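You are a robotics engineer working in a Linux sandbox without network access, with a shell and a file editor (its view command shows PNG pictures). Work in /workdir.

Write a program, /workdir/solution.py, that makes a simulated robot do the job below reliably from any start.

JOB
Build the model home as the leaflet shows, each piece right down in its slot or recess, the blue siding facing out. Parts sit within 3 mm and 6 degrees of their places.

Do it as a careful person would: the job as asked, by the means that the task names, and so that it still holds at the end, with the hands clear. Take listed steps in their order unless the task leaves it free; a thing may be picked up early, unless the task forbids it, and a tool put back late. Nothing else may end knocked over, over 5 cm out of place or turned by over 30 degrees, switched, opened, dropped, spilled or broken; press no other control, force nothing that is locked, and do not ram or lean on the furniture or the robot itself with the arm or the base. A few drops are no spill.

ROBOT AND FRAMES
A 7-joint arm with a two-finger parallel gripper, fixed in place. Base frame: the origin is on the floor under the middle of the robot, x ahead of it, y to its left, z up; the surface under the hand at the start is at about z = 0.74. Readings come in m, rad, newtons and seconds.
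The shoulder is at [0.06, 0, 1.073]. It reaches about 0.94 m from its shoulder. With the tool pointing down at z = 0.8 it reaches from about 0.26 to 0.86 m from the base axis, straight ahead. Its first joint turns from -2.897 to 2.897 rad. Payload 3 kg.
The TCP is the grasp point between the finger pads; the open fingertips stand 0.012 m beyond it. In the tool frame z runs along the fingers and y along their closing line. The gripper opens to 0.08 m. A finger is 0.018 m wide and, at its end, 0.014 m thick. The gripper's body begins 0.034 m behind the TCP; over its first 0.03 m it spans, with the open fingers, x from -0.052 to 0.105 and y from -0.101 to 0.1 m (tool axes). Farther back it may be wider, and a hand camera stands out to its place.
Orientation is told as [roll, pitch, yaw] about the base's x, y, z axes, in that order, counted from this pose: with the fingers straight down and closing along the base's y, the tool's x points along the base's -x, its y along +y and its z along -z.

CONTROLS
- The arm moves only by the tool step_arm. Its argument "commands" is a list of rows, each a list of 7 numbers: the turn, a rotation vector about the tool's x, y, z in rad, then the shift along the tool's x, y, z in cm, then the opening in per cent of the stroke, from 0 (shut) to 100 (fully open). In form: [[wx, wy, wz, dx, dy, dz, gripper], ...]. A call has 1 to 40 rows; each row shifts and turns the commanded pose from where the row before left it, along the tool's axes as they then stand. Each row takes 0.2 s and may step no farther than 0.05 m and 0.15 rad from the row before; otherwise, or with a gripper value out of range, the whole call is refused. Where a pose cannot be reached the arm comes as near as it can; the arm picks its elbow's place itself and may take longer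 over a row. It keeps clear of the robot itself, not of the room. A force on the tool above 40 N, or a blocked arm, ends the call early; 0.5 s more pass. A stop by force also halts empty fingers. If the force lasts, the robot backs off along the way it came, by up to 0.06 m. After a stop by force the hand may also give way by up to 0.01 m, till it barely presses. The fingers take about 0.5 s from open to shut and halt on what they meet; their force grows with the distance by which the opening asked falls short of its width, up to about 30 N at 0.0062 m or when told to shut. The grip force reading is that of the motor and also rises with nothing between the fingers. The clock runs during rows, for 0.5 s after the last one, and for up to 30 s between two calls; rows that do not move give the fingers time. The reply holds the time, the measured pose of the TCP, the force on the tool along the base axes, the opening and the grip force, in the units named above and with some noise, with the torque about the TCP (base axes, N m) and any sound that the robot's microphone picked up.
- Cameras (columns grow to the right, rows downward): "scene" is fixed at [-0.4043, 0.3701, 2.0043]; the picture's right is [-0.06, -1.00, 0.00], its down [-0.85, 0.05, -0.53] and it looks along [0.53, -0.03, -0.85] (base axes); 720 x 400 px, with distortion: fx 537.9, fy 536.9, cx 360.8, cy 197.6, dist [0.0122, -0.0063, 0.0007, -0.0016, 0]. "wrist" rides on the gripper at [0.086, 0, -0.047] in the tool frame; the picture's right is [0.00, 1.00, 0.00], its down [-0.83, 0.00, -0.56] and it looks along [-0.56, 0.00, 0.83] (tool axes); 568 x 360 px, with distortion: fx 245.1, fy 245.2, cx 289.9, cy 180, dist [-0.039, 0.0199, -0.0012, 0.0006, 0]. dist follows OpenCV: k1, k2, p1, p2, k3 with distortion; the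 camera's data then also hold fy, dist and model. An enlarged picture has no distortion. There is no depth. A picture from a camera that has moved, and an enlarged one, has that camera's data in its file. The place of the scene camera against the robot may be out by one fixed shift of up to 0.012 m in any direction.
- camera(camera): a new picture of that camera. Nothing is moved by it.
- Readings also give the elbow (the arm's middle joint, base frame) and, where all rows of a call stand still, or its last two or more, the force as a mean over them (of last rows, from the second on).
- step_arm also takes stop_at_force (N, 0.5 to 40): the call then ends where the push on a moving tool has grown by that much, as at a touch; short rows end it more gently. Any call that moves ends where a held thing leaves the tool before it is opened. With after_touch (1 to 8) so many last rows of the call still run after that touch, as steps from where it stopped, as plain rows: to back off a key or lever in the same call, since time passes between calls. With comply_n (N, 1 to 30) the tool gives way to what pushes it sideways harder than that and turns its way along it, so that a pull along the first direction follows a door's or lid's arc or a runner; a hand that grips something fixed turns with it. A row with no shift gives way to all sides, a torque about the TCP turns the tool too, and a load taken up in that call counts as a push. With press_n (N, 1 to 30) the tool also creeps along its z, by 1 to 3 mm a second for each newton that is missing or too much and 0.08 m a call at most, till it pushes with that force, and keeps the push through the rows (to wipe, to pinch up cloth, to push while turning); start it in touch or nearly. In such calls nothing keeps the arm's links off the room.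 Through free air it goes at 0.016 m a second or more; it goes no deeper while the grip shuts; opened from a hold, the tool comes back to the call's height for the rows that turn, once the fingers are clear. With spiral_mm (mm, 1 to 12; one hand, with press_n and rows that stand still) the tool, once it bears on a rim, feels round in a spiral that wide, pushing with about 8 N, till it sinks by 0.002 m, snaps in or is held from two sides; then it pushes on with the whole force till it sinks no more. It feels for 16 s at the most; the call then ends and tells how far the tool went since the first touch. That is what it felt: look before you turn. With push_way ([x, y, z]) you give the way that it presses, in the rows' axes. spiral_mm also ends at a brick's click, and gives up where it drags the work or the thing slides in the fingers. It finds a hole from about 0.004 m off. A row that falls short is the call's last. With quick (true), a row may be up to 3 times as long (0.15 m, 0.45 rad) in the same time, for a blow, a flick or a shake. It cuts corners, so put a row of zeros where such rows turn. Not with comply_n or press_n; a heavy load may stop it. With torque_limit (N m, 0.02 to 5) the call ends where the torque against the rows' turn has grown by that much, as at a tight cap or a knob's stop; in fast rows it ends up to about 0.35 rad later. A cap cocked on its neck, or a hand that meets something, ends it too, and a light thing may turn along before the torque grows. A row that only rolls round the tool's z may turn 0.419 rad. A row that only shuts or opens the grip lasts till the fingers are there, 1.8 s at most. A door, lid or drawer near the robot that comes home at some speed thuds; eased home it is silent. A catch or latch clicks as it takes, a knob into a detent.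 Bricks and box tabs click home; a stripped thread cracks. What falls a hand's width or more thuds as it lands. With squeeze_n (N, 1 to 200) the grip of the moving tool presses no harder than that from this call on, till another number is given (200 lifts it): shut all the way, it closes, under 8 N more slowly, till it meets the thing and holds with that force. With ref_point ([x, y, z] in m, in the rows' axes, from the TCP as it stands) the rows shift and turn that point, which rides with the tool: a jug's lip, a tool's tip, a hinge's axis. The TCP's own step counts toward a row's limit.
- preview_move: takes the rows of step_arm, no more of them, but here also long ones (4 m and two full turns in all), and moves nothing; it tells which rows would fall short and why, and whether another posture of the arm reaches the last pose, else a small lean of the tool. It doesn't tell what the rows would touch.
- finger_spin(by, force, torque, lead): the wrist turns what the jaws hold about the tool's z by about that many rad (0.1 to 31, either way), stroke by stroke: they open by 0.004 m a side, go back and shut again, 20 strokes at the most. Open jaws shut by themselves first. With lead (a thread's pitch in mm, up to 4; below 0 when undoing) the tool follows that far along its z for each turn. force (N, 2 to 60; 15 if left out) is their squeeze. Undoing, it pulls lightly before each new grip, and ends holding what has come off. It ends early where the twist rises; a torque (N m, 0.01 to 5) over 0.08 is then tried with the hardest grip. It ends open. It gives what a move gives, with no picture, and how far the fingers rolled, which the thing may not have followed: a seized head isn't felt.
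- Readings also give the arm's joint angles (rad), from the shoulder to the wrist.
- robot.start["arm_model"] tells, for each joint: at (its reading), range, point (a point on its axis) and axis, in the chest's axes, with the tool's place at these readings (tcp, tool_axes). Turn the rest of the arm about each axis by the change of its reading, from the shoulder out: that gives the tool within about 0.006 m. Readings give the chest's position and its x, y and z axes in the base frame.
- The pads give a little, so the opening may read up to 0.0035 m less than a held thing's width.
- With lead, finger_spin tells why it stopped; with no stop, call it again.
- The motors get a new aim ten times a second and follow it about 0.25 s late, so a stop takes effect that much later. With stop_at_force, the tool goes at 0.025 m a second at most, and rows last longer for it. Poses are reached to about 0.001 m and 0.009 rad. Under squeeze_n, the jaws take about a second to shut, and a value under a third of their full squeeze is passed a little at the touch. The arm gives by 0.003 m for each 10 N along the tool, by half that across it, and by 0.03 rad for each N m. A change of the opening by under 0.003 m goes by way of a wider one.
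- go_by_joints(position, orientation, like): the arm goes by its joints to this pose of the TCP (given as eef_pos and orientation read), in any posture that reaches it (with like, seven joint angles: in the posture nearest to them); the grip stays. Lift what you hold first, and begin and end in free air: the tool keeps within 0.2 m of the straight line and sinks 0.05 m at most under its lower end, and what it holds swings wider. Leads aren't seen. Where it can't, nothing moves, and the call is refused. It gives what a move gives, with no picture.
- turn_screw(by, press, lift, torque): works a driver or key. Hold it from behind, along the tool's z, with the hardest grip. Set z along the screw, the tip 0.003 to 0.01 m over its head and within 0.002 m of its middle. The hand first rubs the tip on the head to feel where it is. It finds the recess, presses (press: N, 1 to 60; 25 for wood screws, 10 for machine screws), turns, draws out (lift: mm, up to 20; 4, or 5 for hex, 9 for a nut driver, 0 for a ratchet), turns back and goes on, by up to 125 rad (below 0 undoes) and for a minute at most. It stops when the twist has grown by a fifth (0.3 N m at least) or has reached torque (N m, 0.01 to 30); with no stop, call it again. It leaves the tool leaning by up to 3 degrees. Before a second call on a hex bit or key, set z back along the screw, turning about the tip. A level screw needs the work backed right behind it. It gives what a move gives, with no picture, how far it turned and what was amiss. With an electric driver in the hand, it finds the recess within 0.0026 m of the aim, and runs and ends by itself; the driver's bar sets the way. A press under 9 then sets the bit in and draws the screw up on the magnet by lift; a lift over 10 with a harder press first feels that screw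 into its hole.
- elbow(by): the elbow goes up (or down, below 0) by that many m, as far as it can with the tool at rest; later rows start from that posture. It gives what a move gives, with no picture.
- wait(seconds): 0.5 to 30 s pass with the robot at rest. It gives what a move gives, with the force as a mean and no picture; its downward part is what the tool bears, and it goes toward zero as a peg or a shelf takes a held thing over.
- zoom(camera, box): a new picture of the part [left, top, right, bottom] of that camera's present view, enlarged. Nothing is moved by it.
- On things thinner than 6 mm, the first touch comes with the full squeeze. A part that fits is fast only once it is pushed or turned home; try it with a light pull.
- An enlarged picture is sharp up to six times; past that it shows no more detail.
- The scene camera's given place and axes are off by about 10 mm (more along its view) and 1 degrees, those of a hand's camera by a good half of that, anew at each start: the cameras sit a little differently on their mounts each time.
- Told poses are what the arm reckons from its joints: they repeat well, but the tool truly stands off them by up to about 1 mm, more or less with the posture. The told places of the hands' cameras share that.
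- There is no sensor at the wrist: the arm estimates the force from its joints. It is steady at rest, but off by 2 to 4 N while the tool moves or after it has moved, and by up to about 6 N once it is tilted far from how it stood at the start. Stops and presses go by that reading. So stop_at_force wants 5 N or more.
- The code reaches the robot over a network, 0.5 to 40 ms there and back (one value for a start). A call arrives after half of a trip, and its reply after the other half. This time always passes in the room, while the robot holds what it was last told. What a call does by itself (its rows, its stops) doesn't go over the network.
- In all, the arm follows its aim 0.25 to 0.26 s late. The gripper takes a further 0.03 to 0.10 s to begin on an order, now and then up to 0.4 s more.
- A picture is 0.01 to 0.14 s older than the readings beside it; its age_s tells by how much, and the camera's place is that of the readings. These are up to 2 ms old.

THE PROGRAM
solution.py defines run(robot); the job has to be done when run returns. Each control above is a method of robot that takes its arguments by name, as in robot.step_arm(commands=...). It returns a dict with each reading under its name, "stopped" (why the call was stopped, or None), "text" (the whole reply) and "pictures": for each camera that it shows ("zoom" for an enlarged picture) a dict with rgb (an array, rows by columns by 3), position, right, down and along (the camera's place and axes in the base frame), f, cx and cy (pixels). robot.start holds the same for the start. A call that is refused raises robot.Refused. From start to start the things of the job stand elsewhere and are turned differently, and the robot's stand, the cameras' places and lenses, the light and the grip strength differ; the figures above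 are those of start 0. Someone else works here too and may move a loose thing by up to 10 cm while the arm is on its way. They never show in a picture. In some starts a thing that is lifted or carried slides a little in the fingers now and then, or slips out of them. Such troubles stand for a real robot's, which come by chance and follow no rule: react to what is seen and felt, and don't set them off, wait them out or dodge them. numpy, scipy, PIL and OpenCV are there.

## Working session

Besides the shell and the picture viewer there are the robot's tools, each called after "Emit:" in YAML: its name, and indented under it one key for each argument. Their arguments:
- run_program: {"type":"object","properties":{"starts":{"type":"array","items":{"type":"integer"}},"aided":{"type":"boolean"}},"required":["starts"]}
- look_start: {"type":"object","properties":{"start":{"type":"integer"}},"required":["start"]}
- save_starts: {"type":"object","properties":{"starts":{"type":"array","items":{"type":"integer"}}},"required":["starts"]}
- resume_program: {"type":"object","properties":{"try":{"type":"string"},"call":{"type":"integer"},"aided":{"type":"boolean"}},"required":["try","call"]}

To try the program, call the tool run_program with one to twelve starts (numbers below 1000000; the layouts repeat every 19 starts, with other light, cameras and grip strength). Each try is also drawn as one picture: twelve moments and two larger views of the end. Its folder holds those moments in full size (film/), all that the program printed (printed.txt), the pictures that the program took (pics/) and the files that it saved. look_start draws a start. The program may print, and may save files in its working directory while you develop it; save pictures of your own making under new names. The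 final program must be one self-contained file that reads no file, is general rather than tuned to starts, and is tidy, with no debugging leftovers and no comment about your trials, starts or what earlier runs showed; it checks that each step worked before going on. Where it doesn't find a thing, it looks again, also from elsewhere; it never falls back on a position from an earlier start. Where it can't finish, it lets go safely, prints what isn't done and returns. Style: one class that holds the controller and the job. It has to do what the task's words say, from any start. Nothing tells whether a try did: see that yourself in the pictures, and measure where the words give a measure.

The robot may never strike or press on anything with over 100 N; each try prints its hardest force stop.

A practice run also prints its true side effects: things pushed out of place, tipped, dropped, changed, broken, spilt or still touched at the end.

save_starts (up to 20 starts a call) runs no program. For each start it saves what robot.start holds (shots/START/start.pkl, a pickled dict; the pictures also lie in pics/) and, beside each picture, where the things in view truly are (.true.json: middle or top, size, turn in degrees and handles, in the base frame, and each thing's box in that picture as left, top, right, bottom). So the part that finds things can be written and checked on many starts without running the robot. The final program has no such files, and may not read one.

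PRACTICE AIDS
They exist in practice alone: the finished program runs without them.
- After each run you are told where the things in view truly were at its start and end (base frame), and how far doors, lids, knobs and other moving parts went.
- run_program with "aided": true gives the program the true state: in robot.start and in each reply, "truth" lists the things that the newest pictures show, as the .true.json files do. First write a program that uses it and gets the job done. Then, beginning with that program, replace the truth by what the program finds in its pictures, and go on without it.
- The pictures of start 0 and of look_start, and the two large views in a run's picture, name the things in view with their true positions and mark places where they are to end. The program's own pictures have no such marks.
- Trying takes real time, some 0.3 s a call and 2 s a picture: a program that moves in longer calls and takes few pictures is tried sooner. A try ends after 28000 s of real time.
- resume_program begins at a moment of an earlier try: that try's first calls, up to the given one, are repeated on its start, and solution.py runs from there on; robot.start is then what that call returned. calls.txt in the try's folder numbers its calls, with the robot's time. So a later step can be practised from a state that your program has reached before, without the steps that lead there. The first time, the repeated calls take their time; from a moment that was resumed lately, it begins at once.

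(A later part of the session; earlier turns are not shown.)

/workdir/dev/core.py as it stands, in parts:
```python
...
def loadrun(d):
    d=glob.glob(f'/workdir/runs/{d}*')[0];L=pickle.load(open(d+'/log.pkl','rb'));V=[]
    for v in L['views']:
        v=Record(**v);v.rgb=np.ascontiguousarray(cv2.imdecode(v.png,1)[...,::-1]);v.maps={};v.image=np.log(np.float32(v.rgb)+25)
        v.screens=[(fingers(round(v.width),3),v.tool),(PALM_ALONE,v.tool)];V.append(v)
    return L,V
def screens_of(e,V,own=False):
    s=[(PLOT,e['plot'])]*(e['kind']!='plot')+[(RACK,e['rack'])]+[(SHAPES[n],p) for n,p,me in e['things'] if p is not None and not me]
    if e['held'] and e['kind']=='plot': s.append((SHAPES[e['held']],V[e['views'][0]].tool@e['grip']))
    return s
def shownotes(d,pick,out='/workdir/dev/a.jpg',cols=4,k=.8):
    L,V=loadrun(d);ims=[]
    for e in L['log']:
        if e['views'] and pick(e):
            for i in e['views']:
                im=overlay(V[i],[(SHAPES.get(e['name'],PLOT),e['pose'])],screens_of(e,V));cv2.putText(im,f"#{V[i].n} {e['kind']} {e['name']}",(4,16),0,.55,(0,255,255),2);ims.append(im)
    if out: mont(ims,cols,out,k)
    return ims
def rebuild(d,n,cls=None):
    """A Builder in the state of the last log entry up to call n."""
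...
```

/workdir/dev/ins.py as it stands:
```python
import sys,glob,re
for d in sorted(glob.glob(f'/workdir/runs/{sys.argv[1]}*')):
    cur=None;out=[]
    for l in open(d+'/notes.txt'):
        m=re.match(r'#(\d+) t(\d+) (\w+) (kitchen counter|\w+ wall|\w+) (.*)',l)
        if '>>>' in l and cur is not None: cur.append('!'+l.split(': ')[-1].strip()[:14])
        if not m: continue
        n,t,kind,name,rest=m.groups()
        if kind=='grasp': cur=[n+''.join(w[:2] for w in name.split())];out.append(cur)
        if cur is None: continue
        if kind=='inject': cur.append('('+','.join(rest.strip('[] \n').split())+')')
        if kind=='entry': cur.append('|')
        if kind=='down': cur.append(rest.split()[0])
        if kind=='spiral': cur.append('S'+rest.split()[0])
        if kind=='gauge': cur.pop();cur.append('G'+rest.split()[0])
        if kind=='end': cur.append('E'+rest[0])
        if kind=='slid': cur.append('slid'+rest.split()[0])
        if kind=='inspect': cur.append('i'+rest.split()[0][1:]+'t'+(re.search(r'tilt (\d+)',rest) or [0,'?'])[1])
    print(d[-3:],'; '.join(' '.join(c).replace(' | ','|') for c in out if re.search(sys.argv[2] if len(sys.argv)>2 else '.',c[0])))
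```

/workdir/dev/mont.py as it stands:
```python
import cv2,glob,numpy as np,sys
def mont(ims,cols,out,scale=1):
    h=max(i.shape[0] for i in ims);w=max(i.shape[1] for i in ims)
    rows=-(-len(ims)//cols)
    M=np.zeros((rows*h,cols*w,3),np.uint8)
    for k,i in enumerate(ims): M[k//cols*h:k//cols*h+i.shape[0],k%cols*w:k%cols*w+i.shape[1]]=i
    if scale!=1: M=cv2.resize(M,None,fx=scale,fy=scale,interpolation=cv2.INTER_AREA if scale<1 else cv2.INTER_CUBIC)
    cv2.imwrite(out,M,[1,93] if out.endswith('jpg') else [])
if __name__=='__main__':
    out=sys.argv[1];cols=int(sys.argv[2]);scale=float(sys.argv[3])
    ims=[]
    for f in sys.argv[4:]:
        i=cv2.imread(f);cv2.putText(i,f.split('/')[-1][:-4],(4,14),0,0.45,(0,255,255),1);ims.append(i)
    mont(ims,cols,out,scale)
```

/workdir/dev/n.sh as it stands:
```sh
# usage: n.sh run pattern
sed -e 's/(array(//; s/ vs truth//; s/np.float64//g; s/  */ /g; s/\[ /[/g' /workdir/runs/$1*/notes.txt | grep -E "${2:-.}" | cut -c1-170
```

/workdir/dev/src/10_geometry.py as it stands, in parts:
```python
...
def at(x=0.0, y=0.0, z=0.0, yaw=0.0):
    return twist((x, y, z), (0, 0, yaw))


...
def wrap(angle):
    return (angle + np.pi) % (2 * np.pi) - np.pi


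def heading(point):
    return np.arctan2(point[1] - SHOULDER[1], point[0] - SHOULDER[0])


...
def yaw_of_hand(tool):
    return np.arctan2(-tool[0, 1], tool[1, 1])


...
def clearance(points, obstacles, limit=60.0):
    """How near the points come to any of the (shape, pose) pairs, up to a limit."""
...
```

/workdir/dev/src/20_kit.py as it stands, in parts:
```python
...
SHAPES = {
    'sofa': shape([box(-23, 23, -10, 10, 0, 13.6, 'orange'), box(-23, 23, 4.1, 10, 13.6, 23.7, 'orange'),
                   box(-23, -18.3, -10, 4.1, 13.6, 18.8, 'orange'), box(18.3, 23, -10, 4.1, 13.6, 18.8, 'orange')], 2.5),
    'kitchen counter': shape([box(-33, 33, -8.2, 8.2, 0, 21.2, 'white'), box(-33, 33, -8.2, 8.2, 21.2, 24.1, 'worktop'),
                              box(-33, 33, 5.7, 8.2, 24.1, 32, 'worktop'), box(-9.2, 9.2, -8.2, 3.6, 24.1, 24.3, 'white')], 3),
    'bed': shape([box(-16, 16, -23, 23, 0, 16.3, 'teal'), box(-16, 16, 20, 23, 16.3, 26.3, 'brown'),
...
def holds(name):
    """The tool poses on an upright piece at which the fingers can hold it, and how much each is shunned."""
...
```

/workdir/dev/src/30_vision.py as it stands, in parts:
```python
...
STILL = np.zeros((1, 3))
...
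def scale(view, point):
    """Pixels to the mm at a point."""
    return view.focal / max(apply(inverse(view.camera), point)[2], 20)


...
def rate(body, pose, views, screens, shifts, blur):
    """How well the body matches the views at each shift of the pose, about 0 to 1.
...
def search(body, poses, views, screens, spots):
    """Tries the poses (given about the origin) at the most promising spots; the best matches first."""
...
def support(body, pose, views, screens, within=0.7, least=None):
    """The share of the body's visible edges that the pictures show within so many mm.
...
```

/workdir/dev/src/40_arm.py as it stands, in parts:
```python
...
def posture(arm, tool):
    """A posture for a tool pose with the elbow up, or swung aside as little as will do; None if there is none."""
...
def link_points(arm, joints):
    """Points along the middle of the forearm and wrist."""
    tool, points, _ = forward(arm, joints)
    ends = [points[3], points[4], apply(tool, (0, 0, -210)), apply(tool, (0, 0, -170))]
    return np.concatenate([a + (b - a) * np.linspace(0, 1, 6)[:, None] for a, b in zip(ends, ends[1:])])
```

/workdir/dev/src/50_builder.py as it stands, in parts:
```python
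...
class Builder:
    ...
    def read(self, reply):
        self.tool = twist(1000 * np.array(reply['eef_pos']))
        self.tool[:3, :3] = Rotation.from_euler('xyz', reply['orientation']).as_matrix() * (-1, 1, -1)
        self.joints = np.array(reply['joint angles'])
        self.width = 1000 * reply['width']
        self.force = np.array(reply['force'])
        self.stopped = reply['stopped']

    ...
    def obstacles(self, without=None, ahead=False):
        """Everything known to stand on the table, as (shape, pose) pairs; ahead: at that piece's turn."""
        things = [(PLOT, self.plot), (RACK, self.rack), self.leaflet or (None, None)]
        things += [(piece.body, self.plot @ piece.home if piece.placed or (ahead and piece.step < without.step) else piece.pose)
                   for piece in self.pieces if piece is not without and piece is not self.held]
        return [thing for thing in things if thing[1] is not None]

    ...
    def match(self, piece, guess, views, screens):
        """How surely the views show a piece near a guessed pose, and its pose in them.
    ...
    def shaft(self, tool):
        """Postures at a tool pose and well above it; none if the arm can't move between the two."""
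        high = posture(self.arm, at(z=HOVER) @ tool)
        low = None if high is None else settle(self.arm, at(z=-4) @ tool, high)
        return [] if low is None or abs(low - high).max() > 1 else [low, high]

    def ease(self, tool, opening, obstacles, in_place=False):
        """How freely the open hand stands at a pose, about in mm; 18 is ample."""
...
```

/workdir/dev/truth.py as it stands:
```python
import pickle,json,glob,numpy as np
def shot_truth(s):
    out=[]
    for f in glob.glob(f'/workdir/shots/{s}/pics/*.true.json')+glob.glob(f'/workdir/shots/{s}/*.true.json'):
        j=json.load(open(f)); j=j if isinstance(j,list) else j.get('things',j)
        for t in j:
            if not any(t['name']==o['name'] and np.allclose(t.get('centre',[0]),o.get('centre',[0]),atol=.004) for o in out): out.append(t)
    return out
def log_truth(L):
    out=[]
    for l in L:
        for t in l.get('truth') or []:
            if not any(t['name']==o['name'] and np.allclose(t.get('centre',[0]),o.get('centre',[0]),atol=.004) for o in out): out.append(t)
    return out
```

```bash
cd /workdir; sh dev/n.sh 017_start107 '.' | awk '/end wall/{c++} c>0' | grep -v -E "^#[0-9]+ t[0-9]+ plot" | sed -n 10,62p | cut -c1-150
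```

```text
#394 t598 pick end wall 0.98 merit 14.1 tilt 0.00 side 0? final True [48.7 -37.8 13.3] yaw 31.1 tilt 90
#397 t603 grasp end wall 5.7
#398 t603 held end wall 0.54 [49. -37.9 13.8] yaw 31.1 tilt 90 by [-0.1 0.8 0.3] [-1. -6. -1.]
#404 t613 held end wall 0.55 [135. -58.5 127.1] yaw -155.4 tilt 90 by [-0. -0.5 6.3] [0. 29. 1.]
#408 t618 held end wall 0.58 [134.3 -58.4 61.8] yaw -155.4 tilt 90 by [-0.1 -0. 6.3] [-1. 26. 0.]
#411 t624 down end wall -4.5 False off [-3.6 5.9 5.5] [-2. -2. -2.]
#411 t624 gauge end wall -4.5
#413 t626 entry end wall (0, 0) off [0.1 -0.1 13. ] [-2. -2. -2.]
#414 t628 down end wall 8.4 True off [0.4 0.1 8.4] [-2. -0. -2.]
#415 t632 down end wall 5.5 True off [3.2 0.3 5.5] [-2. -2. -2.]
#417 t634 held end wall 0.52 [143.3 -57.5 52.8] yaw -155.3 tilt 90 by [-0.1 0.1 3.8] [-0. 43. 1.]
#420 t636 entry end wall (-0.8, 0) off [-2.4 -0. 17.1] [2. -109. 0.]
#423 t640 held end wall 0.54 [141. -60.1 52.5] yaw -155.3 tilt 90 by [-0.1 -0. 3.9] [-1. 40. 1.]
#425 t641 entry end wall (1.3, 0.9) off [-2.2 1. 17.2] [2. -109. 1.]
#427 t646 end end wall False [1.6 0.3 5.1] off [-6.6 0.2 9.7] [2. -105. 1.]
#429 t653 down end wall 3.4 True off [0.4 0.2 3.4] [2. -2. 2.]
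#431 t654 held end wall 0.48 [140.5 -60.7 52.8] yaw -155.2 tilt 90 by [-0. 0. 4.3] [-0. 54. 1.]
#433 t656 entry end wall (-1.3, -0.9) off [-2.7 -0.5 17.3] [-2. -109. 1.]
#435 t661 end end wall False [2.1 0.1 1.4] off [-7.6 -0.1 8.8] [-2. -107. 1.]
#437 t666 down end wall 3.6 True off [-2.1 0.2 3.6] [0. 5. 1.]
#444 t675 examine end wall 0.95 0.92 1.05 1.32 [130.7 -71.9 51.7] yaw -155.4 tilt 90
#448 t682 examine end wall 1.39 0.82 1.19 1.19 [130.6 -71.9 52. ] yaw -155.4 tilt 90
#454 t691 examine end wall 0.86 0.79 0.80 0.74 [98. -192.7 12.9] yaw 117.1 tilt 90
#458 t698 examine end wall 0.64 0.60 0.86 0.74 [-11.5 -73.3 35.1] yaw 121.4 tilt 90
#462 t705 examine end wall 0.76 0.78 0.78 0.79 [-40.9 56.1 8.5] yaw -148.6 tilt 90
#484 t728 examine end wall 0.90 0.92 1.37 1.01 [18.8 -199.5 18.6] yaw -155.4 tilt 90
#490 t738 examine end wall 0.80 0.68 0.91 1.00 [-149.2 72.6 9.5] yaw 78.8 tilt 0
#494 t745 examine end wall 0.95 0.61 0.91 0.90 [-151.4 74.1 9.6] yaw 78.2 tilt 0
#499 t752 examine end wall 0.00 0.00 -0.08 -0.08 [558.9 -69.4 -7. ] yaw 50.0 tilt 0
#506 t763 examine end wall 0.90 0.90 1.25 1.25 [18.8 -199.7 18.6] yaw -155.4 tilt 90
#510 t770 examine end wall 0.87 0.96 1.01 0.97 [110.1 -96.3 42.5] yaw -155.4 tilt 90
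#514 t777 examine end wall 1.11 0.84 1.04 1.00 [111.7 -94.5 42.5] yaw -155.4 tilt 90
#518 t784 examine end wall 0.93 1.05 1.09 1.16 [131.4 -72.7 52. ] yaw -155.4 tilt 90
#521 t789 pick end wall 0.98 merit 25.0 tilt 0.19 side 0? final True [131.1 -72. 52. ] yaw -155.4 tilt 90
#524 t794 grasp end wall 5.7
#525 t794 held end wall 0.99 [131.4 -72.2 52.9] yaw -155.3 tilt 90 by [-0.5 0.2 0.7] [-1. 0. 0.]
#529 t798 held end wall 0.99 [134.5 -58.5 121.7] yaw -155.2 tilt 90 by [-0.6 0. 0.4] [-1. 3. 0.]
#533 t803 held end wall 1.00 [135.7 -58. 55.9] yaw -155.2 tilt 90 by [-0.7 -0. 0.5] [-1. 1. -0.]
#536 t808 down end wall 1.1 True off [3.2 -5.8 11.1] [-4. -2. 3.]
#536 t808 gauge end wall 1.1
#538 t810 entry end wall (0, 0) off [-0.1 -0.4 12.6] [-4. 0. 3.]
#539 t812 down end wall 9.9 True off [-0.1 0.3 9.9] [-4. -2. 3.]
#541 t813 held end wall 1.00 [142.7 -59.8 50.9] yaw -155.2 tilt 90 by [-0.3 0. 1.7] [-0. -4. 0.]
#543 t815 entry end wall (-0.8, 0) off [2.3 -0.2 17. ] [-4. 108. 4.]
#546 t817 held end wall 0.99 [141.9 -59.7 51.9] yaw -155.2 tilt 90 by [-0.3 -0. 1.7] [-1. -5. -0.]
#548 t818 entry end wall (1.3, 0.9) off [2. 0.9 16.9] [-4. 104. 5.]
#551 t821 held end wall 0.99 [142.7 -60.4 52.2] yaw -155.2 tilt 90 by [-0.3 0. 1.7] [-0. -5. -0.]
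#553 t822 entry end wall (-1.3, -0.9) off [1.8 -0.4 16.5] [-4. 104. 5.]
#556 t825 held end wall 0.99 [141.7 -60.1 50.8] yaw -155.5 tilt 90 by [-0.2 0. 1.5] [-0. -12. -0.]
#558 t826 entry end wall (1.3, -0.9) off [2.6 -0.2 16.6] [-2. 112. -1.]
#561 t829 held end wall 0.99 [141.8 -59.9 51. ] yaw -155.5 tilt 90 by [-0.2 -0. 1.5] [-0. -12. 0.]
#563 t830 entry end wall (-1.3, 0.9) off [2.5 0.8 16.9] [-2. 108. -0.]
#566 t833 held end wall 0.99 [142.7 -60.5 50.6] yaw -155.5 tilt 90 by [-0.2 -0. 1.5] [-1. -14. -0.]
```

```bash
cd /workdir; sh dev/n.sh 017_start107 '.' | awk -F'[# ]' '$2>=335 && $2<=394' | cut -c1-190; sh dev/n.sh 017_start107 'counter' | head -14 | cut -c1-150
```

```text
#335 t507 held window wall 0.99 [-0. 0.2 0.9] yaw 0.4 tilt 0 by [0. 0.2 1.1] [-0. 4. 0.]
#340 t515 held window wall 0.99 [-0.1 -0.6 1.5] yaw 0.3 tilt 0 by [0. 0. 1.1] [-0. 5. -0.]
#341 t515 plot plot 0.81 0.79 [-0.5 -0.4 -0.2] yaw -0.3 tilt 0 moved [-0.1 -0.8 -0.3] [-0. -1. 1.]
#344 t519 held window wall 0.99 [-0.3 -0. 1.5] yaw -0.2 tilt 0 by [0. -0. 1.3] [0. 3. 0.]
#345 t519 plot plot 0.93 0.85 [0.2 -0.2 0.8] yaw -0.4 tilt 0 moved [0.8 0.2 0.8] [-0. -1. -1.]
#347 t525 down window wall 0.2 True off [0.1 -6.3 10.2] [-0. -0. 4.]
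#347 t525 gauge window wall 0.2
#349 t527 entry window wall (0, 0) off [0.5 -0.1 18.4] [-0. -54. 2.]
#351 t532 end window wall False [-3.7 0.7 3.4] off [-2.2 -0.1 10.8] [-0. -59. 2.]
#353 t539 down window wall -0.1 True off [1. -0.1 -0.1] [0. -0. -1.]
#360 t549 examine window wall 1.74 1.39 [-0.3 0.5 -0. ] yaw -0.4 tilt 0
#361 t549 plot plot 0.80 0.72 [-0.1 0.1 0.2] yaw -0.4 tilt 0 moved [-0.4 0.3 0.2] [0. -0. -0.]
#361 t549 inspect window wall lift 0.1 shift 0.9 tilt 0.1 off [-0.8 0.3 -0. ] [1. 1. -0.]
#365 t555 examine end wall 1.81 1.65 [-0.5 -0.2 0.1] yaw 0.3 tilt 0
#368 t559 pick end wall 0.99 merit 23.6 tilt 0.00 side 0 final True [0. -0.2 0. ] yaw 0.4 tilt 0
#371 t563 grasp end wall 5.5
#372 t563 held end wall 1.00 [0.3 -0.1 1.4] yaw 0.5 tilt 0 by [-0.5 0.2 1.3] [-4. -3. 1.]
#375 >>> end wall: the arm was stopped on its way (the held thing left the tool; the commanded pose is now the measured one)
#380 t577 examine end wall 0.24 0.36 0.13 0.37 [17.5 5.9 14. ] yaw 132.5 tilt 90
#386 t586 examine end wall 1.22 1.16 1.59 1.33 [48.2 -37.9 7.9] yaw 30.8 tilt 90
#390 t592 examine end wall 1.62 1.51 1.33 1.63 [48.4 -37.7 13.3] yaw 31.0 tilt 90
#394 t598 pick end wall 0.98 merit 14.1 tilt 0.00 side 0? final True [48.7 -37.8 13.3] yaw 31.1 tilt 90
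#70 t102 examine kitchen counter 1.71 1.11 [-0.5 0.2 0.2] yaw -0.0 tilt 0
#74 t109 pick kitchen counter 0.99 merit 23.0 tilt 0.00 side 0 final True [-0.3 -0.5 -0. ] yaw 0.8 tilt 0
#77 t113 grasp kitchen counter 16.5
#78 t113 held kitchen counter 0.90 [-0.3 -0.6 0.1] yaw 0.8 tilt 0 by [0.1 0.1 -0. ] [-0. -3. 1.]
#81 >>> kitchen counter: the arm was stopped on its way (the held thing left the tool; the commanded pose is now the measured one)
#86 t126 examine kitchen counter 0.42 0.51 0.82 0.87 0.55 0.56 0.44 0.65 0.63 0.81 [11.6 130.3 31.1] yaw -61.1 tilt 90
#92 t136 examine kitchen counter 1.59 1.06 1.53 1.29 0.70 0.54 0.88 0.52 1.51 1.53 [0.4 -0.3 0.6] yaw -0.1 tilt 90
#95 t142 pick kitchen counter 0.07 merit -2.8 tilt 0.00 side 1 final False [-53.3 31.6 0.2] yaw 1.0 tilt 90
#95 >>> kitchen counter: it has moved
#100 t149 examine kitchen counter 0.17 0.32 0.84 0.86 0.88 0.69 0.59 0.76 0.40 1.05 [-9.8 -2.2 10.2] yaw -178.2 tilt 90
#104 t158 examine kitchen counter 0.75 0.75 1.58 1.35 0.65 0.54 0.89 0.54 0.82 1.55 [0.3 0.2 0.5] yaw -0.2 tilt 90
#110 t174 pick kitchen counter 0.70 merit -2.8 tilt 0.00 side 1 final False [-0.4 -0.6 0.2] yaw -0.3 tilt 90
#113 t178 grasp kitchen counter 65.8
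#114 t178 held kitchen counter 0.81 [-0.5 -0.5 0.6] yaw -0.3 tilt 90 by [0.2 0.3 0.4] [-0. -2. 1.]
```

View /workdir/runs/017_start107/film.png

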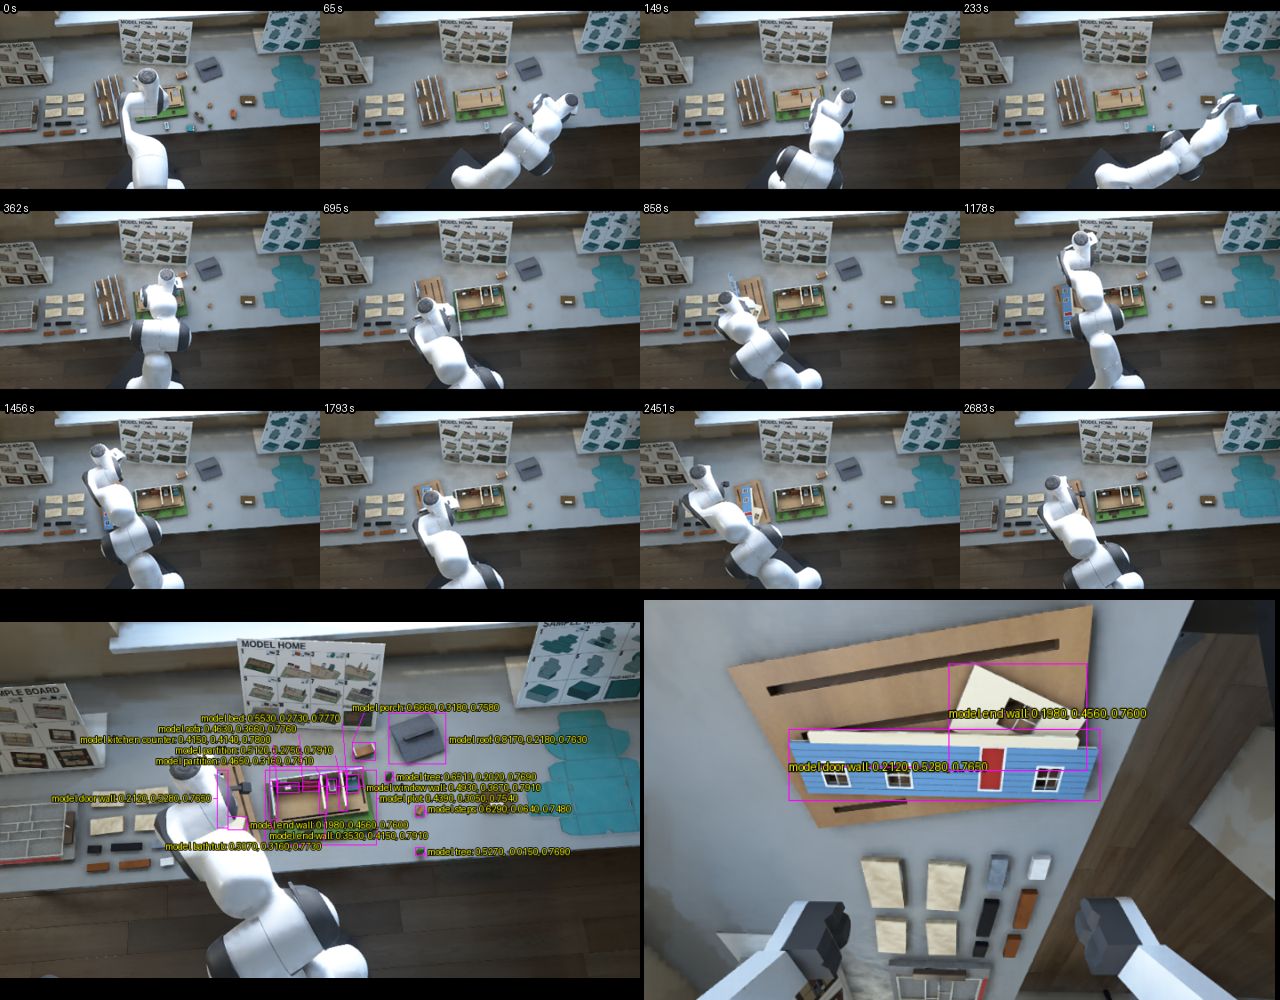

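```bash
cd /workdir; export OMP_NUM_THREADS=1; cat > /tmp/t.py <<'E'
exec(open('/workdir/dev/core.py').read())
ims=shownotes('017_start72',lambda e:e['n']==302,None)+shownotes('017_start62',lambda e:e['n'] in(474,478),None)+shownotes('017_start107',lambda e:e['n'] in(390,394),None)
mont(ims,4,'/workdir/dev/a.jpg',.7)
E
python3 /tmp/t.py; python3 - <<'E'
import re,glob,collections
d=collections.defaultdict(list);m=collections.defaultdict(list)
for f in sorted(glob.glob('/workdir/runs/017*/notes.txt')):
    last=None
    for l in open(f):
        a=re.match(r'#\d+ t\d+ examine (kitchen counter|\w+ wall|\w+) ([-\d. ]+)',l)
        if a: last=max(map(float,a[2].split()))
        a=re.match(r'#\d+ t\d+ inspect (kitchen counter|\w+ wall|\w+) lift (\S+) shift (\S+) tilt (\S+)',l)
        if a: d[a[1]].append((last,*map(float,a.groups()[1:])))
import numpy as np
np.set_printoptions(suppress=True,linewidth=200,precision=2)
for k,v in d.items():
    v=np.array(v);print(k,len(v),'merit',np.sort(v[:,0])[:4],'lift',np.sort(v[:,1])[[0,-3,-2,-1]],'shift',np.sort(v[:,2])[-3:],'tilt',np.sort(v[:,3])[-2:])
E
```

```text
sofa 10 merit [1.55 1.68 1.71 1.74] lift [-0.5  0.4  0.7  2.6] shift [0.8 1.  1.2] tilt [0.7 4. ]
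kitchen counter 10 merit [1.53 1.54 1.57 1.58] lift [-0.6  0.5  1.   2.5] shift [1. 1. 1.] tilt [1.  3.4]
bed 10 merit [1.86 1.87 1.88 1.9 ] lift [-1.1 -0.  -0.   0.1] shift [0.8 0.8 0.9] tilt [0.2 0.2]
bathtub 10 merit [1.6  1.63 1.71 1.75] lift [-0.3  0.9  1.   1.7] shift [0.7 0.7 1.1] tilt [0.4 0.5]
partition 21 merit [1.46 1.58 1.62 1.63] lift [-0.6  1.3  1.4  3.3] shift [0.6 0.7 0.9] tilt [0.8 1.1]
window wall 9 merit [1.43 1.63 1.64 1.65] lift [0.1 0.9 1.  1.1] shift [0.8 0.8 0.9] tilt [0.3 0.3]
end wall 17 merit [1.61 1.62 1.63 1.64] lift [-0.5  1.   1.   1.3] shift [0.9 0.9 1. ] tilt [0.2 0.5]
door wall 8 merit [1.65 1.68 1.69 1.73] lift [-0.1  0.9  1.2  1.3] shift [0.8 0.8 0.8] tilt [0.4 0.4]
roof 8 merit [1.57 1.65 1.67 1.68] lift [0.  0.6 0.7 0.8] shift [0.7 1.1 1.6] tilt [0.2 0.2]
porch 7 merit [1.71 1.75 1.75 1.76] lift [-0.5  0.3  0.4  0.4] shift [0.5 0.7 1.2] tilt [0.5 0.5]
steps 7 merit [1.65 1.68 1.78 1.8 ] lift [0.1 0.6 0.6 1.3] shift [0.7 0.8 1. ] tilt [0.2 0.4]
tree 13 merit [1.56 1.57 1.67 1.68] lift [-0.2  0.7  1.   1.1] shift [0.8 1.  1.2] tilt [0.4 1. ]
```

View /workdir/dev/a.jpg

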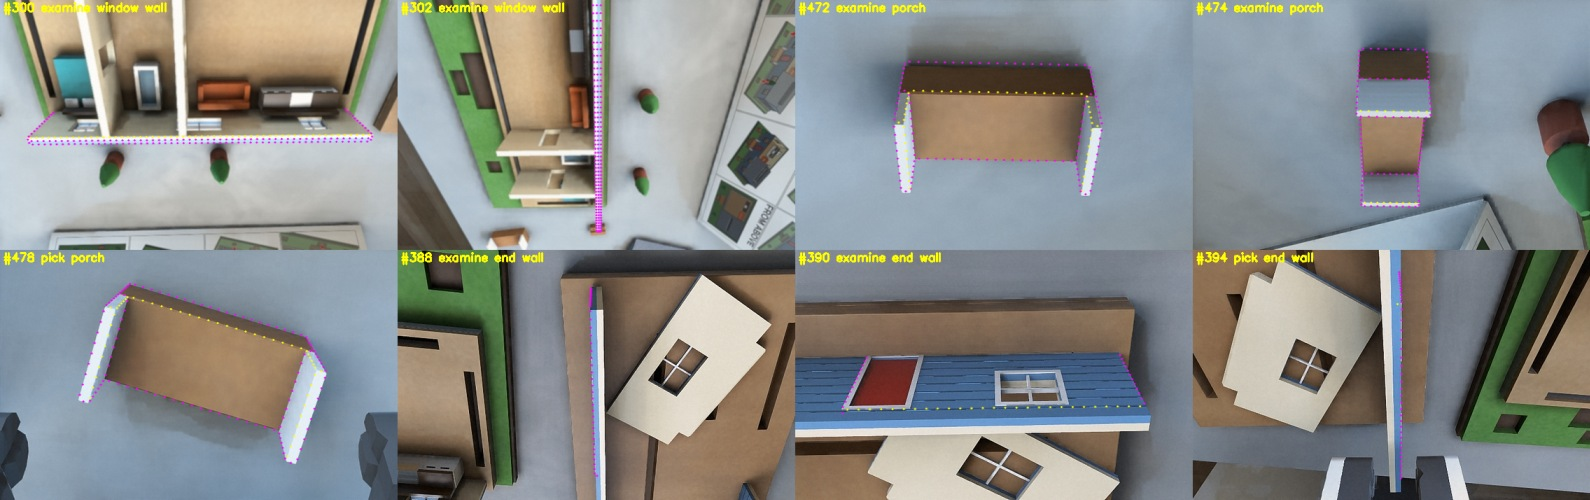

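```bash
cd /workdir; export OMP_NUM_THREADS=1; cat > /tmp/t.py <<'E'
exec(open('/workdir/dev/core.py').read())
B,e,L=rebuild('017_start74',557)
p=B.pieces[14];p.pose=e['pose'];obs=B.obstacles(p);end=B.plot@p.home
print(B.arm.range)
R=[]
for h in holds('tree'):
    t=end@h.pose;th=B.ease(t,h.width+7,obs,True)
    if th>1:
        s=B.shaft(t);R.append((round(th,1),round(h.cost,1),round(np.degrees(wrap(yaw_of_hand(t)-heading(t[:3,3])))),round(float(np.arcsin(t[:3,2]@(np.cos(yaw_of_hand(t)),np.sin(yaw_of_hand(t)),0))),2),len(s),s and round(min(clearance(link_points(B.arm,j),obs,80) for j in s))))
print(end[:3,3],len(holds('tree')));print(*sorted(R)[::-1][:30],sep='\n')
L,V=loadrun('017_start72');e=[e for e in L['log'] if e['n']==302][0]
b=SHAPES['window wall'];sc=screens_of(e,V)
for i in e['views']: print(rate(b,e['pose'],[V[i]],sc,STILL,.7),support(b,e['pose'],[V[i]],sc,.9),scale(V[i],e['pose'][:3,3]))
E
python3 /tmp/t.py
```

```text
[[-2.86  2.86]
 [-1.73  1.73]
 [-2.86  2.86]
 [ 0.1   3.04]
 [-2.86  2.86]
 [-0.58  3.12]
 [-3.65  2.08]]
[362.71 263.84 750.  ] 126
(18, 7.7, -172, -0.78, 0, [])
(18, 7.7, -172, -0.78, 0, [])
(18, 6.5, -172, -0.65, 0, [])
(18, 6.5, -172, -0.65, 0, [])
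(np.float64(17.6), 5.1, -172, -0.5, 0, [])
(np.float64(16.9), 5.1, 8, 0.5, 0, [])
(np.float64(12.6), 7.7, -149, -0.78, 0, [])
(np.float64(12.6), 7.7, -149, -0.78, 0, [])
(np.float64(11.8), 7.7, 165, -0.78, 0, [])
(np.float64(11.5), 5.1, -172, -0.5, 0, [])
(np.float64(10.5), 3.8, 8, 0.35, 0, [])
(np.float64(7.4), 6.5, 31, 0.65, 0, [])
(np.float64(7.4), 6.5, -149, -0.65, 0, [])
(np.float64(7.4), 6.5, -149, -0.65, 0, [])
(np.float64(6.9), 7.7, 165, -0.78, 0, [])
(np.float64(6.6), 6.5, 165, -0.65, 0, [])
(np.float64(6.6), 6.5, 165, -0.65, 0, [])
(np.float64(6.0), 6.5, 31, 0.65, 0, [])
(np.float64(5.6), 5.1, 8, 0.5, 0, [])
(np.float64(5.5), 3.8, -172, -0.35, 0, [])
(np.float64(4.7), 6.5, 8, 0.65, 0, [])
(np.float64(4.2), 5.1, 31, 0.5, 0, [])
(np.float64(4.2), 5.1, -149, -0.5, 0, [])
(np.float64(3.9), 3.8, 8, 0.35, 0, [])
(np.float64(3.3), 6.5, -15, 0.65, 0, [])
(np.float64(3.2), 5.1, 31, 0.5, 0, [])
(np.float64(3.2), 5.1, -149, -0.5, 0, [])
(3, 6.5, 8, 0.65, 0, [])
(3, 6.5, -15, 0.65, 0, [])
(np.float64(2.3), 5.1, 165, -0.5, 0, [])
[0.61] 0.6495697478952387 1.432110145454269
[0.72] 0.4268600250357668 1.1050091490188594
```

```bash
cd /workdir; export OMP_NUM_THREADS=1; cat > /tmp/t.py <<'E'
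exec(open('/workdir/dev/core.py').read())
B,e,L=rebuild('017_start74',557)
p=B.pieces[14];p.pose=e['pose'];obs=B.obstacles(p);end=B.plot@p.home
wide=Record(**vars(B.arm));wide.range=B.arm.range+[-1,1];wide.range[6]=B.arm.range[6]+[-.35,.35]
for h in holds('tree'):
    t=end@h.pose;th=B.ease(t,h.width+7,obs,True)
    if th>3 and h.cost<6:
        print(round(th,1),round(h.cost,1),round(np.degrees(wrap(yaw_of_hand(t)-heading(t[:3,3])))),[posture(wide,at(z=z)@t) for z in (0,40,90)])
print(B.arm.at,B.arm.points)
E
python3 /tmp/t.py; grep -h -o "joints allow[^']*" runs/01[5-7]*/calls.txt | sort | uniq -c | head
```

```text
3.9 3.8 8 [array([ 0.65,  0.39,  0.  ,  2.83, -0.17, -0.43, -0.04]), array([ 0.62,  0.21,  0.  ,  2.88, -0.26, -0.3 ,  0.04]), array([ 0.94,  0.02,  0.  ,  2.79,  1.25, -0.03, -1.16])]
5.6 5.1 8 [array([ 0.64,  0.49,  0.  ,  2.86, -0.16, -0.7 , -0.07]), array([ 0.62,  0.3 ,  0.  ,  2.92, -0.2 , -0.58, -0.03]), array([ 0.58,  0.06,  0.  ,  2.97, -0.33, -0.4 ,  0.07])]
11.5 5.1 -172 [array([ 0.64,  0.49,  0.  ,  2.86, -0.16, -0.7 , -3.21]), array([ 0.62,  0.3 ,  0.  ,  2.92, -0.2 , -0.58, -3.18]), array([ 0.58,  0.06,  0.  ,  2.97, -0.33, -0.4 , -3.07])]
10.5 3.8 8 [array([ 0.64,  0.36,  0.  ,  2.84, -0.18, -0.41, -0.03]), array([ 0.61,  0.18,  0.  ,  2.88, -0.3 , -0.28,  0.06]), array([ 0.92, -0.02,  0.  ,  2.83,  1.06, -0.03, -0.99])]
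16.9 5.1 8 [array([ 0.64,  0.46,  0.  ,  2.87, -0.16, -0.68, -0.06]), array([ 0.62,  0.27,  0.  ,  2.93, -0.21, -0.56, -0.02]), array([ 0.57,  0.03,  0.  ,  2.97, -0.38, -0.37,  0.11])]
5.5 3.8 -172 [array([ 0.64,  0.36,  0.  ,  2.84, -0.18, -0.41, -3.17]), array([ 0.61,  0.18,  0.  ,  2.88, -0.3 , -0.28, -3.08]), array([ 0.92, -0.02,  0.  ,  2.83,  1.06, -0.03,  2.15])]
17.6 5.1 -172 [array([ 0.64,  0.46,  0.  ,  2.87, -0.16, -0.68, -3.2 ]), array([ 0.62,  0.27,  0.  ,  2.93, -0.21, -0.56, -3.17]), array([ 0.57,  0.03,  0.  ,  2.97, -0.38, -0.37, -3.04])]
4.2 5.1 31 [None, None, array([ 0.82, -0.01,  0.  ,  2.73,  1.74,  0.2 , -2.13])]
4.2 5.1 -149 [None, None, array([ 0.82, -0.01,  0.  ,  2.73,  1.74,  0.2 ,  1.02])]
3.2 5.1 31 [None, array([ 1.61,  0.2 , -0.8 ,  2.67,  1.99,  0.36, -2.32]), array([ 0.83, -0.04,  0.  ,  2.74,  1.69,  0.2 , -2.07])]
3.2 5.1 -149 [None, array([ 1.61,  0.2 , -0.8 ,  2.67,  1.99,  0.36,  0.82]), array([ 0.83, -0.04,  0.  ,  2.74,  1.69,  0.2 ,  1.08])]
[ 0.55 -0.35  0.03  2.41  0.01  1.08  0.57] [[  60.    -0.1 1073.1]
 [  60.    -0.1 1073.1]
 [ -33.4  -56.8 1369.6]
 [  31.7  -14.7 1398.1]
 [ 350.   188.3 1289.8]
 [ 350.   188.3 1289.8]
 [ 424.3  235.4 1182.9]]
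```

```bash
cd /workdir; for r in runs/017_start*; do sh dev/n.sh $(basename $r) '.' | grep -B2 -E "inspect.* lift (1\.[6-9]|[2-9]\.)" | grep -v "plot plot" | sed "s/^/${r: -3} /" | cut -c1-150; done; cat > /tmp/e1.py <<'E'
import re
s=open('/workdir/dev/ins.py').read()
s=s.replace("cur.append('i'+rest.split()[0][1:]+'t'+(re.search(r'tilt (\\d+)',rest) or [0,'?'])[1])","cur.append('i'+rest.split()[1]) if float(rest.split()[1])>1.5 else None")
open('/workdir/dev/ins.py','w').write(s)
E
python3 /tmp/e1.py; python3 dev/ins.py 017 | sed 's/; /\n/g' | grep -E "S[-0-9]|slid|\|.*\|| i" | tr '\n' ';'
```

```text
104 #69 t104 examine sofa 1.35 1.33 1.40 1.13 1.26 1.10 0.87 1.18 1.55 1.27 [-0.5 0.6 1. ] yaw -0.5 tilt 0
104 #70 t104 inspect sofa lift 2.6 shift 1.2 tilt 4.0 off [-0.5 1.1 1.2] [60. 36. -6.]
104 --
104 #103 t158 examine kitchen counter 1.45 0.93 0.94 0.89 0.91 0.54 0.86 0.60 1.53 1.48 [0.2 0.7 2. ] yaw -0.6 tilt 0
104 #104 t158 inspect kitchen counter lift 2.5 shift 0.7 tilt 3.4 off [-0. 0.7 2. ] [60. -0. -9.]
104 --
104 #176 t261 examine bathtub 1.63 1.57 1.56 1.51 1.36 1.33 1.32 1.52 1.49 [0. 2. 2.2] yaw -0.6 tilt 0
104 #177 t261 inspect bathtub lift 1.7 shift 1.1 tilt 0.5 off [-0.9 0.5 1.5] [7. 4. 0.]
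105 #258 t397 examine partition 1.23 1.45 1.46 [0.5 1.3 3.2] yaw -0.4 tilt 0
105 #259 t397 inspect partition lift 3.3 shift 0.6 tilt 0.8 off [-0.2 0.5 3.2] [-13. -1. -5.]
148ba slid2.6|0.5 0.3;473st slid1.4 0.2;104 46so|1.9 S-0.3 -0.4 i2.6;80kico|3.0 S-0.2 -0.2 i2.5;154ba|2.7 S0.0 -0.1 i1.7;441po|4.4 S0.2 -0.2;548tr|5.8|5.9|0.0 0.0 !#584 >>> The m;92kico|3.0 S-0.2 -0.2;234pa G0.2|-0.2 -0.3 i3.3;487po|5.6 S0.1 0.1 !it has moved;106 45so|2.9 S-0.3 -0.3;80kico|2.7 S-0.3 -0.3;114be|3.9 S-0.0 -0.1;433po|6.0 S-0.1 -0.1;161kico|2.8 S-0.0 -0.1;397enwa G-4.5|8.4 5.5|| EF 3.4|EF 3.6;524enwa G1.1|9.9|||||||!it does not go G9.0|9.3 -0.4;723enwa G0.7|0.1 0.1 !there is no wa !there is no wa !there is no wa !there is no wa !there is no wa !there is no wa !there is no wa !there is no wa !there is no wa !there is no wa !there is no wa !#1812 >>> Trac;115kico|3.1 S-0.2 -0.3;151be|3.1 S-0.3 -0.3;289wiwa G0.3|ET 6.1|EF -0.1;362dowa G0.3|EF 4.7|EF -0.4;445po|5.4 S-0.0 -0.0;504st|5.9 S-0.5 -0.5;103kico|2.3 S-0.0 -0.0;276wiwa G0.4|EF -0.1 !there is no wa !there is no wa !there is no wa !there is no wa !there is no wa !there is no wa !there is no wa !there is no wa !there is no wa !there is no wa !there is no wa !the window wal !window wall, e;76kico|3.0 S0.1 0.0;433po|6.3 S0.2 0.2;529tr|0.2 0.2 !there is no wa !there is no wa !there is no wa !there is no wa !there is no wa !there is no wa !there is no wa !there is no wa !there is no wa !there is no wa !there is no wa !there is no wa !the tree could !tree;79kico|2.9 S-0.3 -0.4;442po|5.7 S0.2 0.2;
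```

```bash
cd /workdir; for r in runs/017_start*; do echo ${r: -3} $(sh dev/n.sh $(basename $r) 'calibrate' | cut -d' ' -f5-) $(grep real $r/notes.txt | sed 's/.*mount//'); done; sh dev/n.sh 017_start104 'examine|pick' | sed -E 's/( [0-9]\.[0-9]+){3,}//' | cut -d' ' -f3- | head -24; sh dev/n.sh 017_start104 'plot plot' | cut -d' ' -f5-12 | head -8
```

```text
102 6 [0. -1.7 0. ] yaw -0.4 tilt 0 [ 1.5 -4.7 -2.1] [-1.3 -0.9 -0.5]
104 6 [0.5 0.4 0. ] yaw -0.2 tilt 0 [ 1.9 0.8 -5.1] [ 5. -5.3 -6.8]
105 6 [-0.9 0.5 0. ] yaw -0.5 tilt 0 [ 2.4 5.9 -3. ] [ 3.5 -11.3 -10.6]
106 6 [0.3 0.3 0. ] yaw -0.3 tilt 0 [ 1.5 -0.2 -5.5] [-10.5 -1.8 -9.1]
107 6 [-0.8 -0.6 0. ] yaw 0.4 tilt 0 [1.1 0.9 3.5] [ 5.1 8.1 11. ]
t62 7 [0.2 0.1 0. ] yaw -0.6 tilt 0 [ 7.5 -1.8 -8.5] [-1.1 -5.8 2.5]
t64 6 [-0.3 -1. 0. ] yaw -0.2 tilt 0 [ 1.7 -0.1 2. ] [5.6 1.5 0.3]
t72 5 [-0.5 0.4 0. ] yaw 0.1 tilt 0 [-2. -4.5 -1.4] [-4.8 -7.7 7.2]
t74 6 [0.7 0.6 0. ] yaw 0.1 tilt 0 [ 5. -4.4 3.8] [-5.7 -0.6 -5.3]
t86 7 [-0.3 0.8 0. ] yaw -0.4 tilt 0 [ 0. -1.9 7.2] [-2.9 4.5 -0.1]
examine sofa [-0.5 0.4 1. ] yaw 0.4 tilt 0
pick sofa 0.99 merit 21.3 tilt 0.35 side 0 final True [-0.6 -0.4 -0.2] yaw 0.3 tilt 0
examine sofa [-0.5 0.6 1. ] yaw -0.5 tilt 0
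examine kitchen counter [-0.3 0.2 -0.1] yaw -0.2 tilt 0
pick kitchen counter 0.93 merit 21.1 tilt 0.17 side 0 final True [0.2 1. -0. ] yaw 0.2 tilt 0
examine kitchen counter [0.2 0.7 2. ] yaw -0.6 tilt 0
examine bed 1.82 0.99 [0.4 0.9 0.6] yaw -0.6 tilt 0
pick bed 0.97 merit 23.1 tilt 0.00 side 0 final True [0.4 -0.8 0.1] yaw -0.6 tilt 0
examine bed 1.86 1.18 [0.5 1.3 -0.2] yaw 0.1 tilt 0
examine bathtub 1.79 [0.1 0.8 0.4] yaw 179.5 tilt 0
pick bathtub 0.32 merit 24.3 tilt 0.00 side 0 final True [-0.2 0.8 0.7] yaw 179.9 tilt 0
examine bathtub 1.79 [0.4 0.6 0.6] yaw 179.6 tilt 0
pick bathtub 0.92 merit 24.3 tilt 0.00 side 0 final True [0.6 0.5 0.7] yaw 179.6 tilt 0
examine bathtub [0. 2. 2.2] yaw -0.6 tilt 0
examine partition 1.83 [-0.8 0.3 -0.5] yaw -0.1 tilt 0
pick partition 1.00 merit 24.8 tilt 0.00 side 0 final True [0.4 -0.4 0. ] yaw -0.0 tilt 0
examine partition 1.70 [0.3 0.9 1.4] yaw -0.7 tilt 0
examine partition 1.74 [-0.7 0.3 -0.4] yaw -0.1 tilt 0
pick partition 1.00 merit 24.7 tilt 0.00 side 0 final True [0.9 0. 0. ] yaw -0.0 tilt 0
examine partition 1.72 [-0.1 1.7 1.3] yaw -0.4 tilt 0
examine window wall 1.75 1.58 [0.2 1.3 -0.5] yaw -0.0 tilt 0
pick window wall 0.99 merit 23.1 tilt 0.00 side 0 final True [0.1 1.7 0. ] yaw -0.1 tilt 0
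examine window wall 1.67 1.32 [-1.1 0.8 0.8] yaw -0.6 tilt 0
examine end wall 1.78 1.59 [-1.4 0.5 -0.6] yaw -0.1 tilt 0
0.99 0.91 [0.1 -0.2 -0. ] yaw -0.2
0.99 0.91 [0. -0.5 -0. ] yaw -0.2
0.98 0.89 [-0.5 0.6 -0. ] yaw -0.3
0.97 0.88 [-0.7 0.4 0.1] yaw -0.2 tilt
0.98 0.90 [-0.4 0.3 -0.2] yaw -0.2 tilt
0.95 0.86 [-0.8 -0.5 -0. ] yaw -0.1
0.95 0.86 [-0.2 0.6 0.2] yaw -0.1 tilt
0.95 0.87 [-0.3 0.5 0.2] yaw -0.1 tilt
```

```bash
cd /workdir; export OMP_NUM_THREADS=1; cat > /tmp/t.py <<'E'
exec(open('/workdir/dev/core.py').read())
ims=shownotes('017_start104',lambda e:e['kind']=='calibrate' or e['n'] in (69,),None)
mont(ims,4,'/workdir/dev/a.jpg',.7)
E
python3 /tmp/t.py
```

```text
Traceback (most recent call last):
  File "/tmp/t.py", line 2, in <module>
    ims=shownotes('017_start104',lambda e:e['kind']=='calibrate' or e['n'] in (69,),None)
  File "<string>", line 45, in shownotes
  File "<string>", line 16, in overlay
  File "/workdir/dev/src/30_vision.py", line 78, in visible_edges
    index = index[in_sight(view, apply(pose, body.edge[index]), [(body, pose)] + screens)]
                  ~~~~~~~~^^^^^^^^^^^^^^^^^^^^^^^^^^^^^^^^^^^^^^^^^^^^^^^^^^^^^^^^^^^^^^^
  File "/workdir/dev/src/30_vision.py", line 68, in in_sight
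    seen[seen] = ~hidden(body, pose, view.camera[:3, 3], points[seen])
                  ~~~~~~^^^^^^^^^^^^^^^^^^^^^^^^^^^^^^^^^^^^^^^^^^^^^^
  File "/workdir/dev/src/10_geometry.py", line 238, in hidden
    back = inverse(pose)
  File "/workdir/dev/src/10_geometry.py", line 44, in inverse
    result[:3, :3] = pose[:3, :3].T
                     ~~~~^^^^^^^^
TypeError: 'NoneType' object is not subscriptable
```

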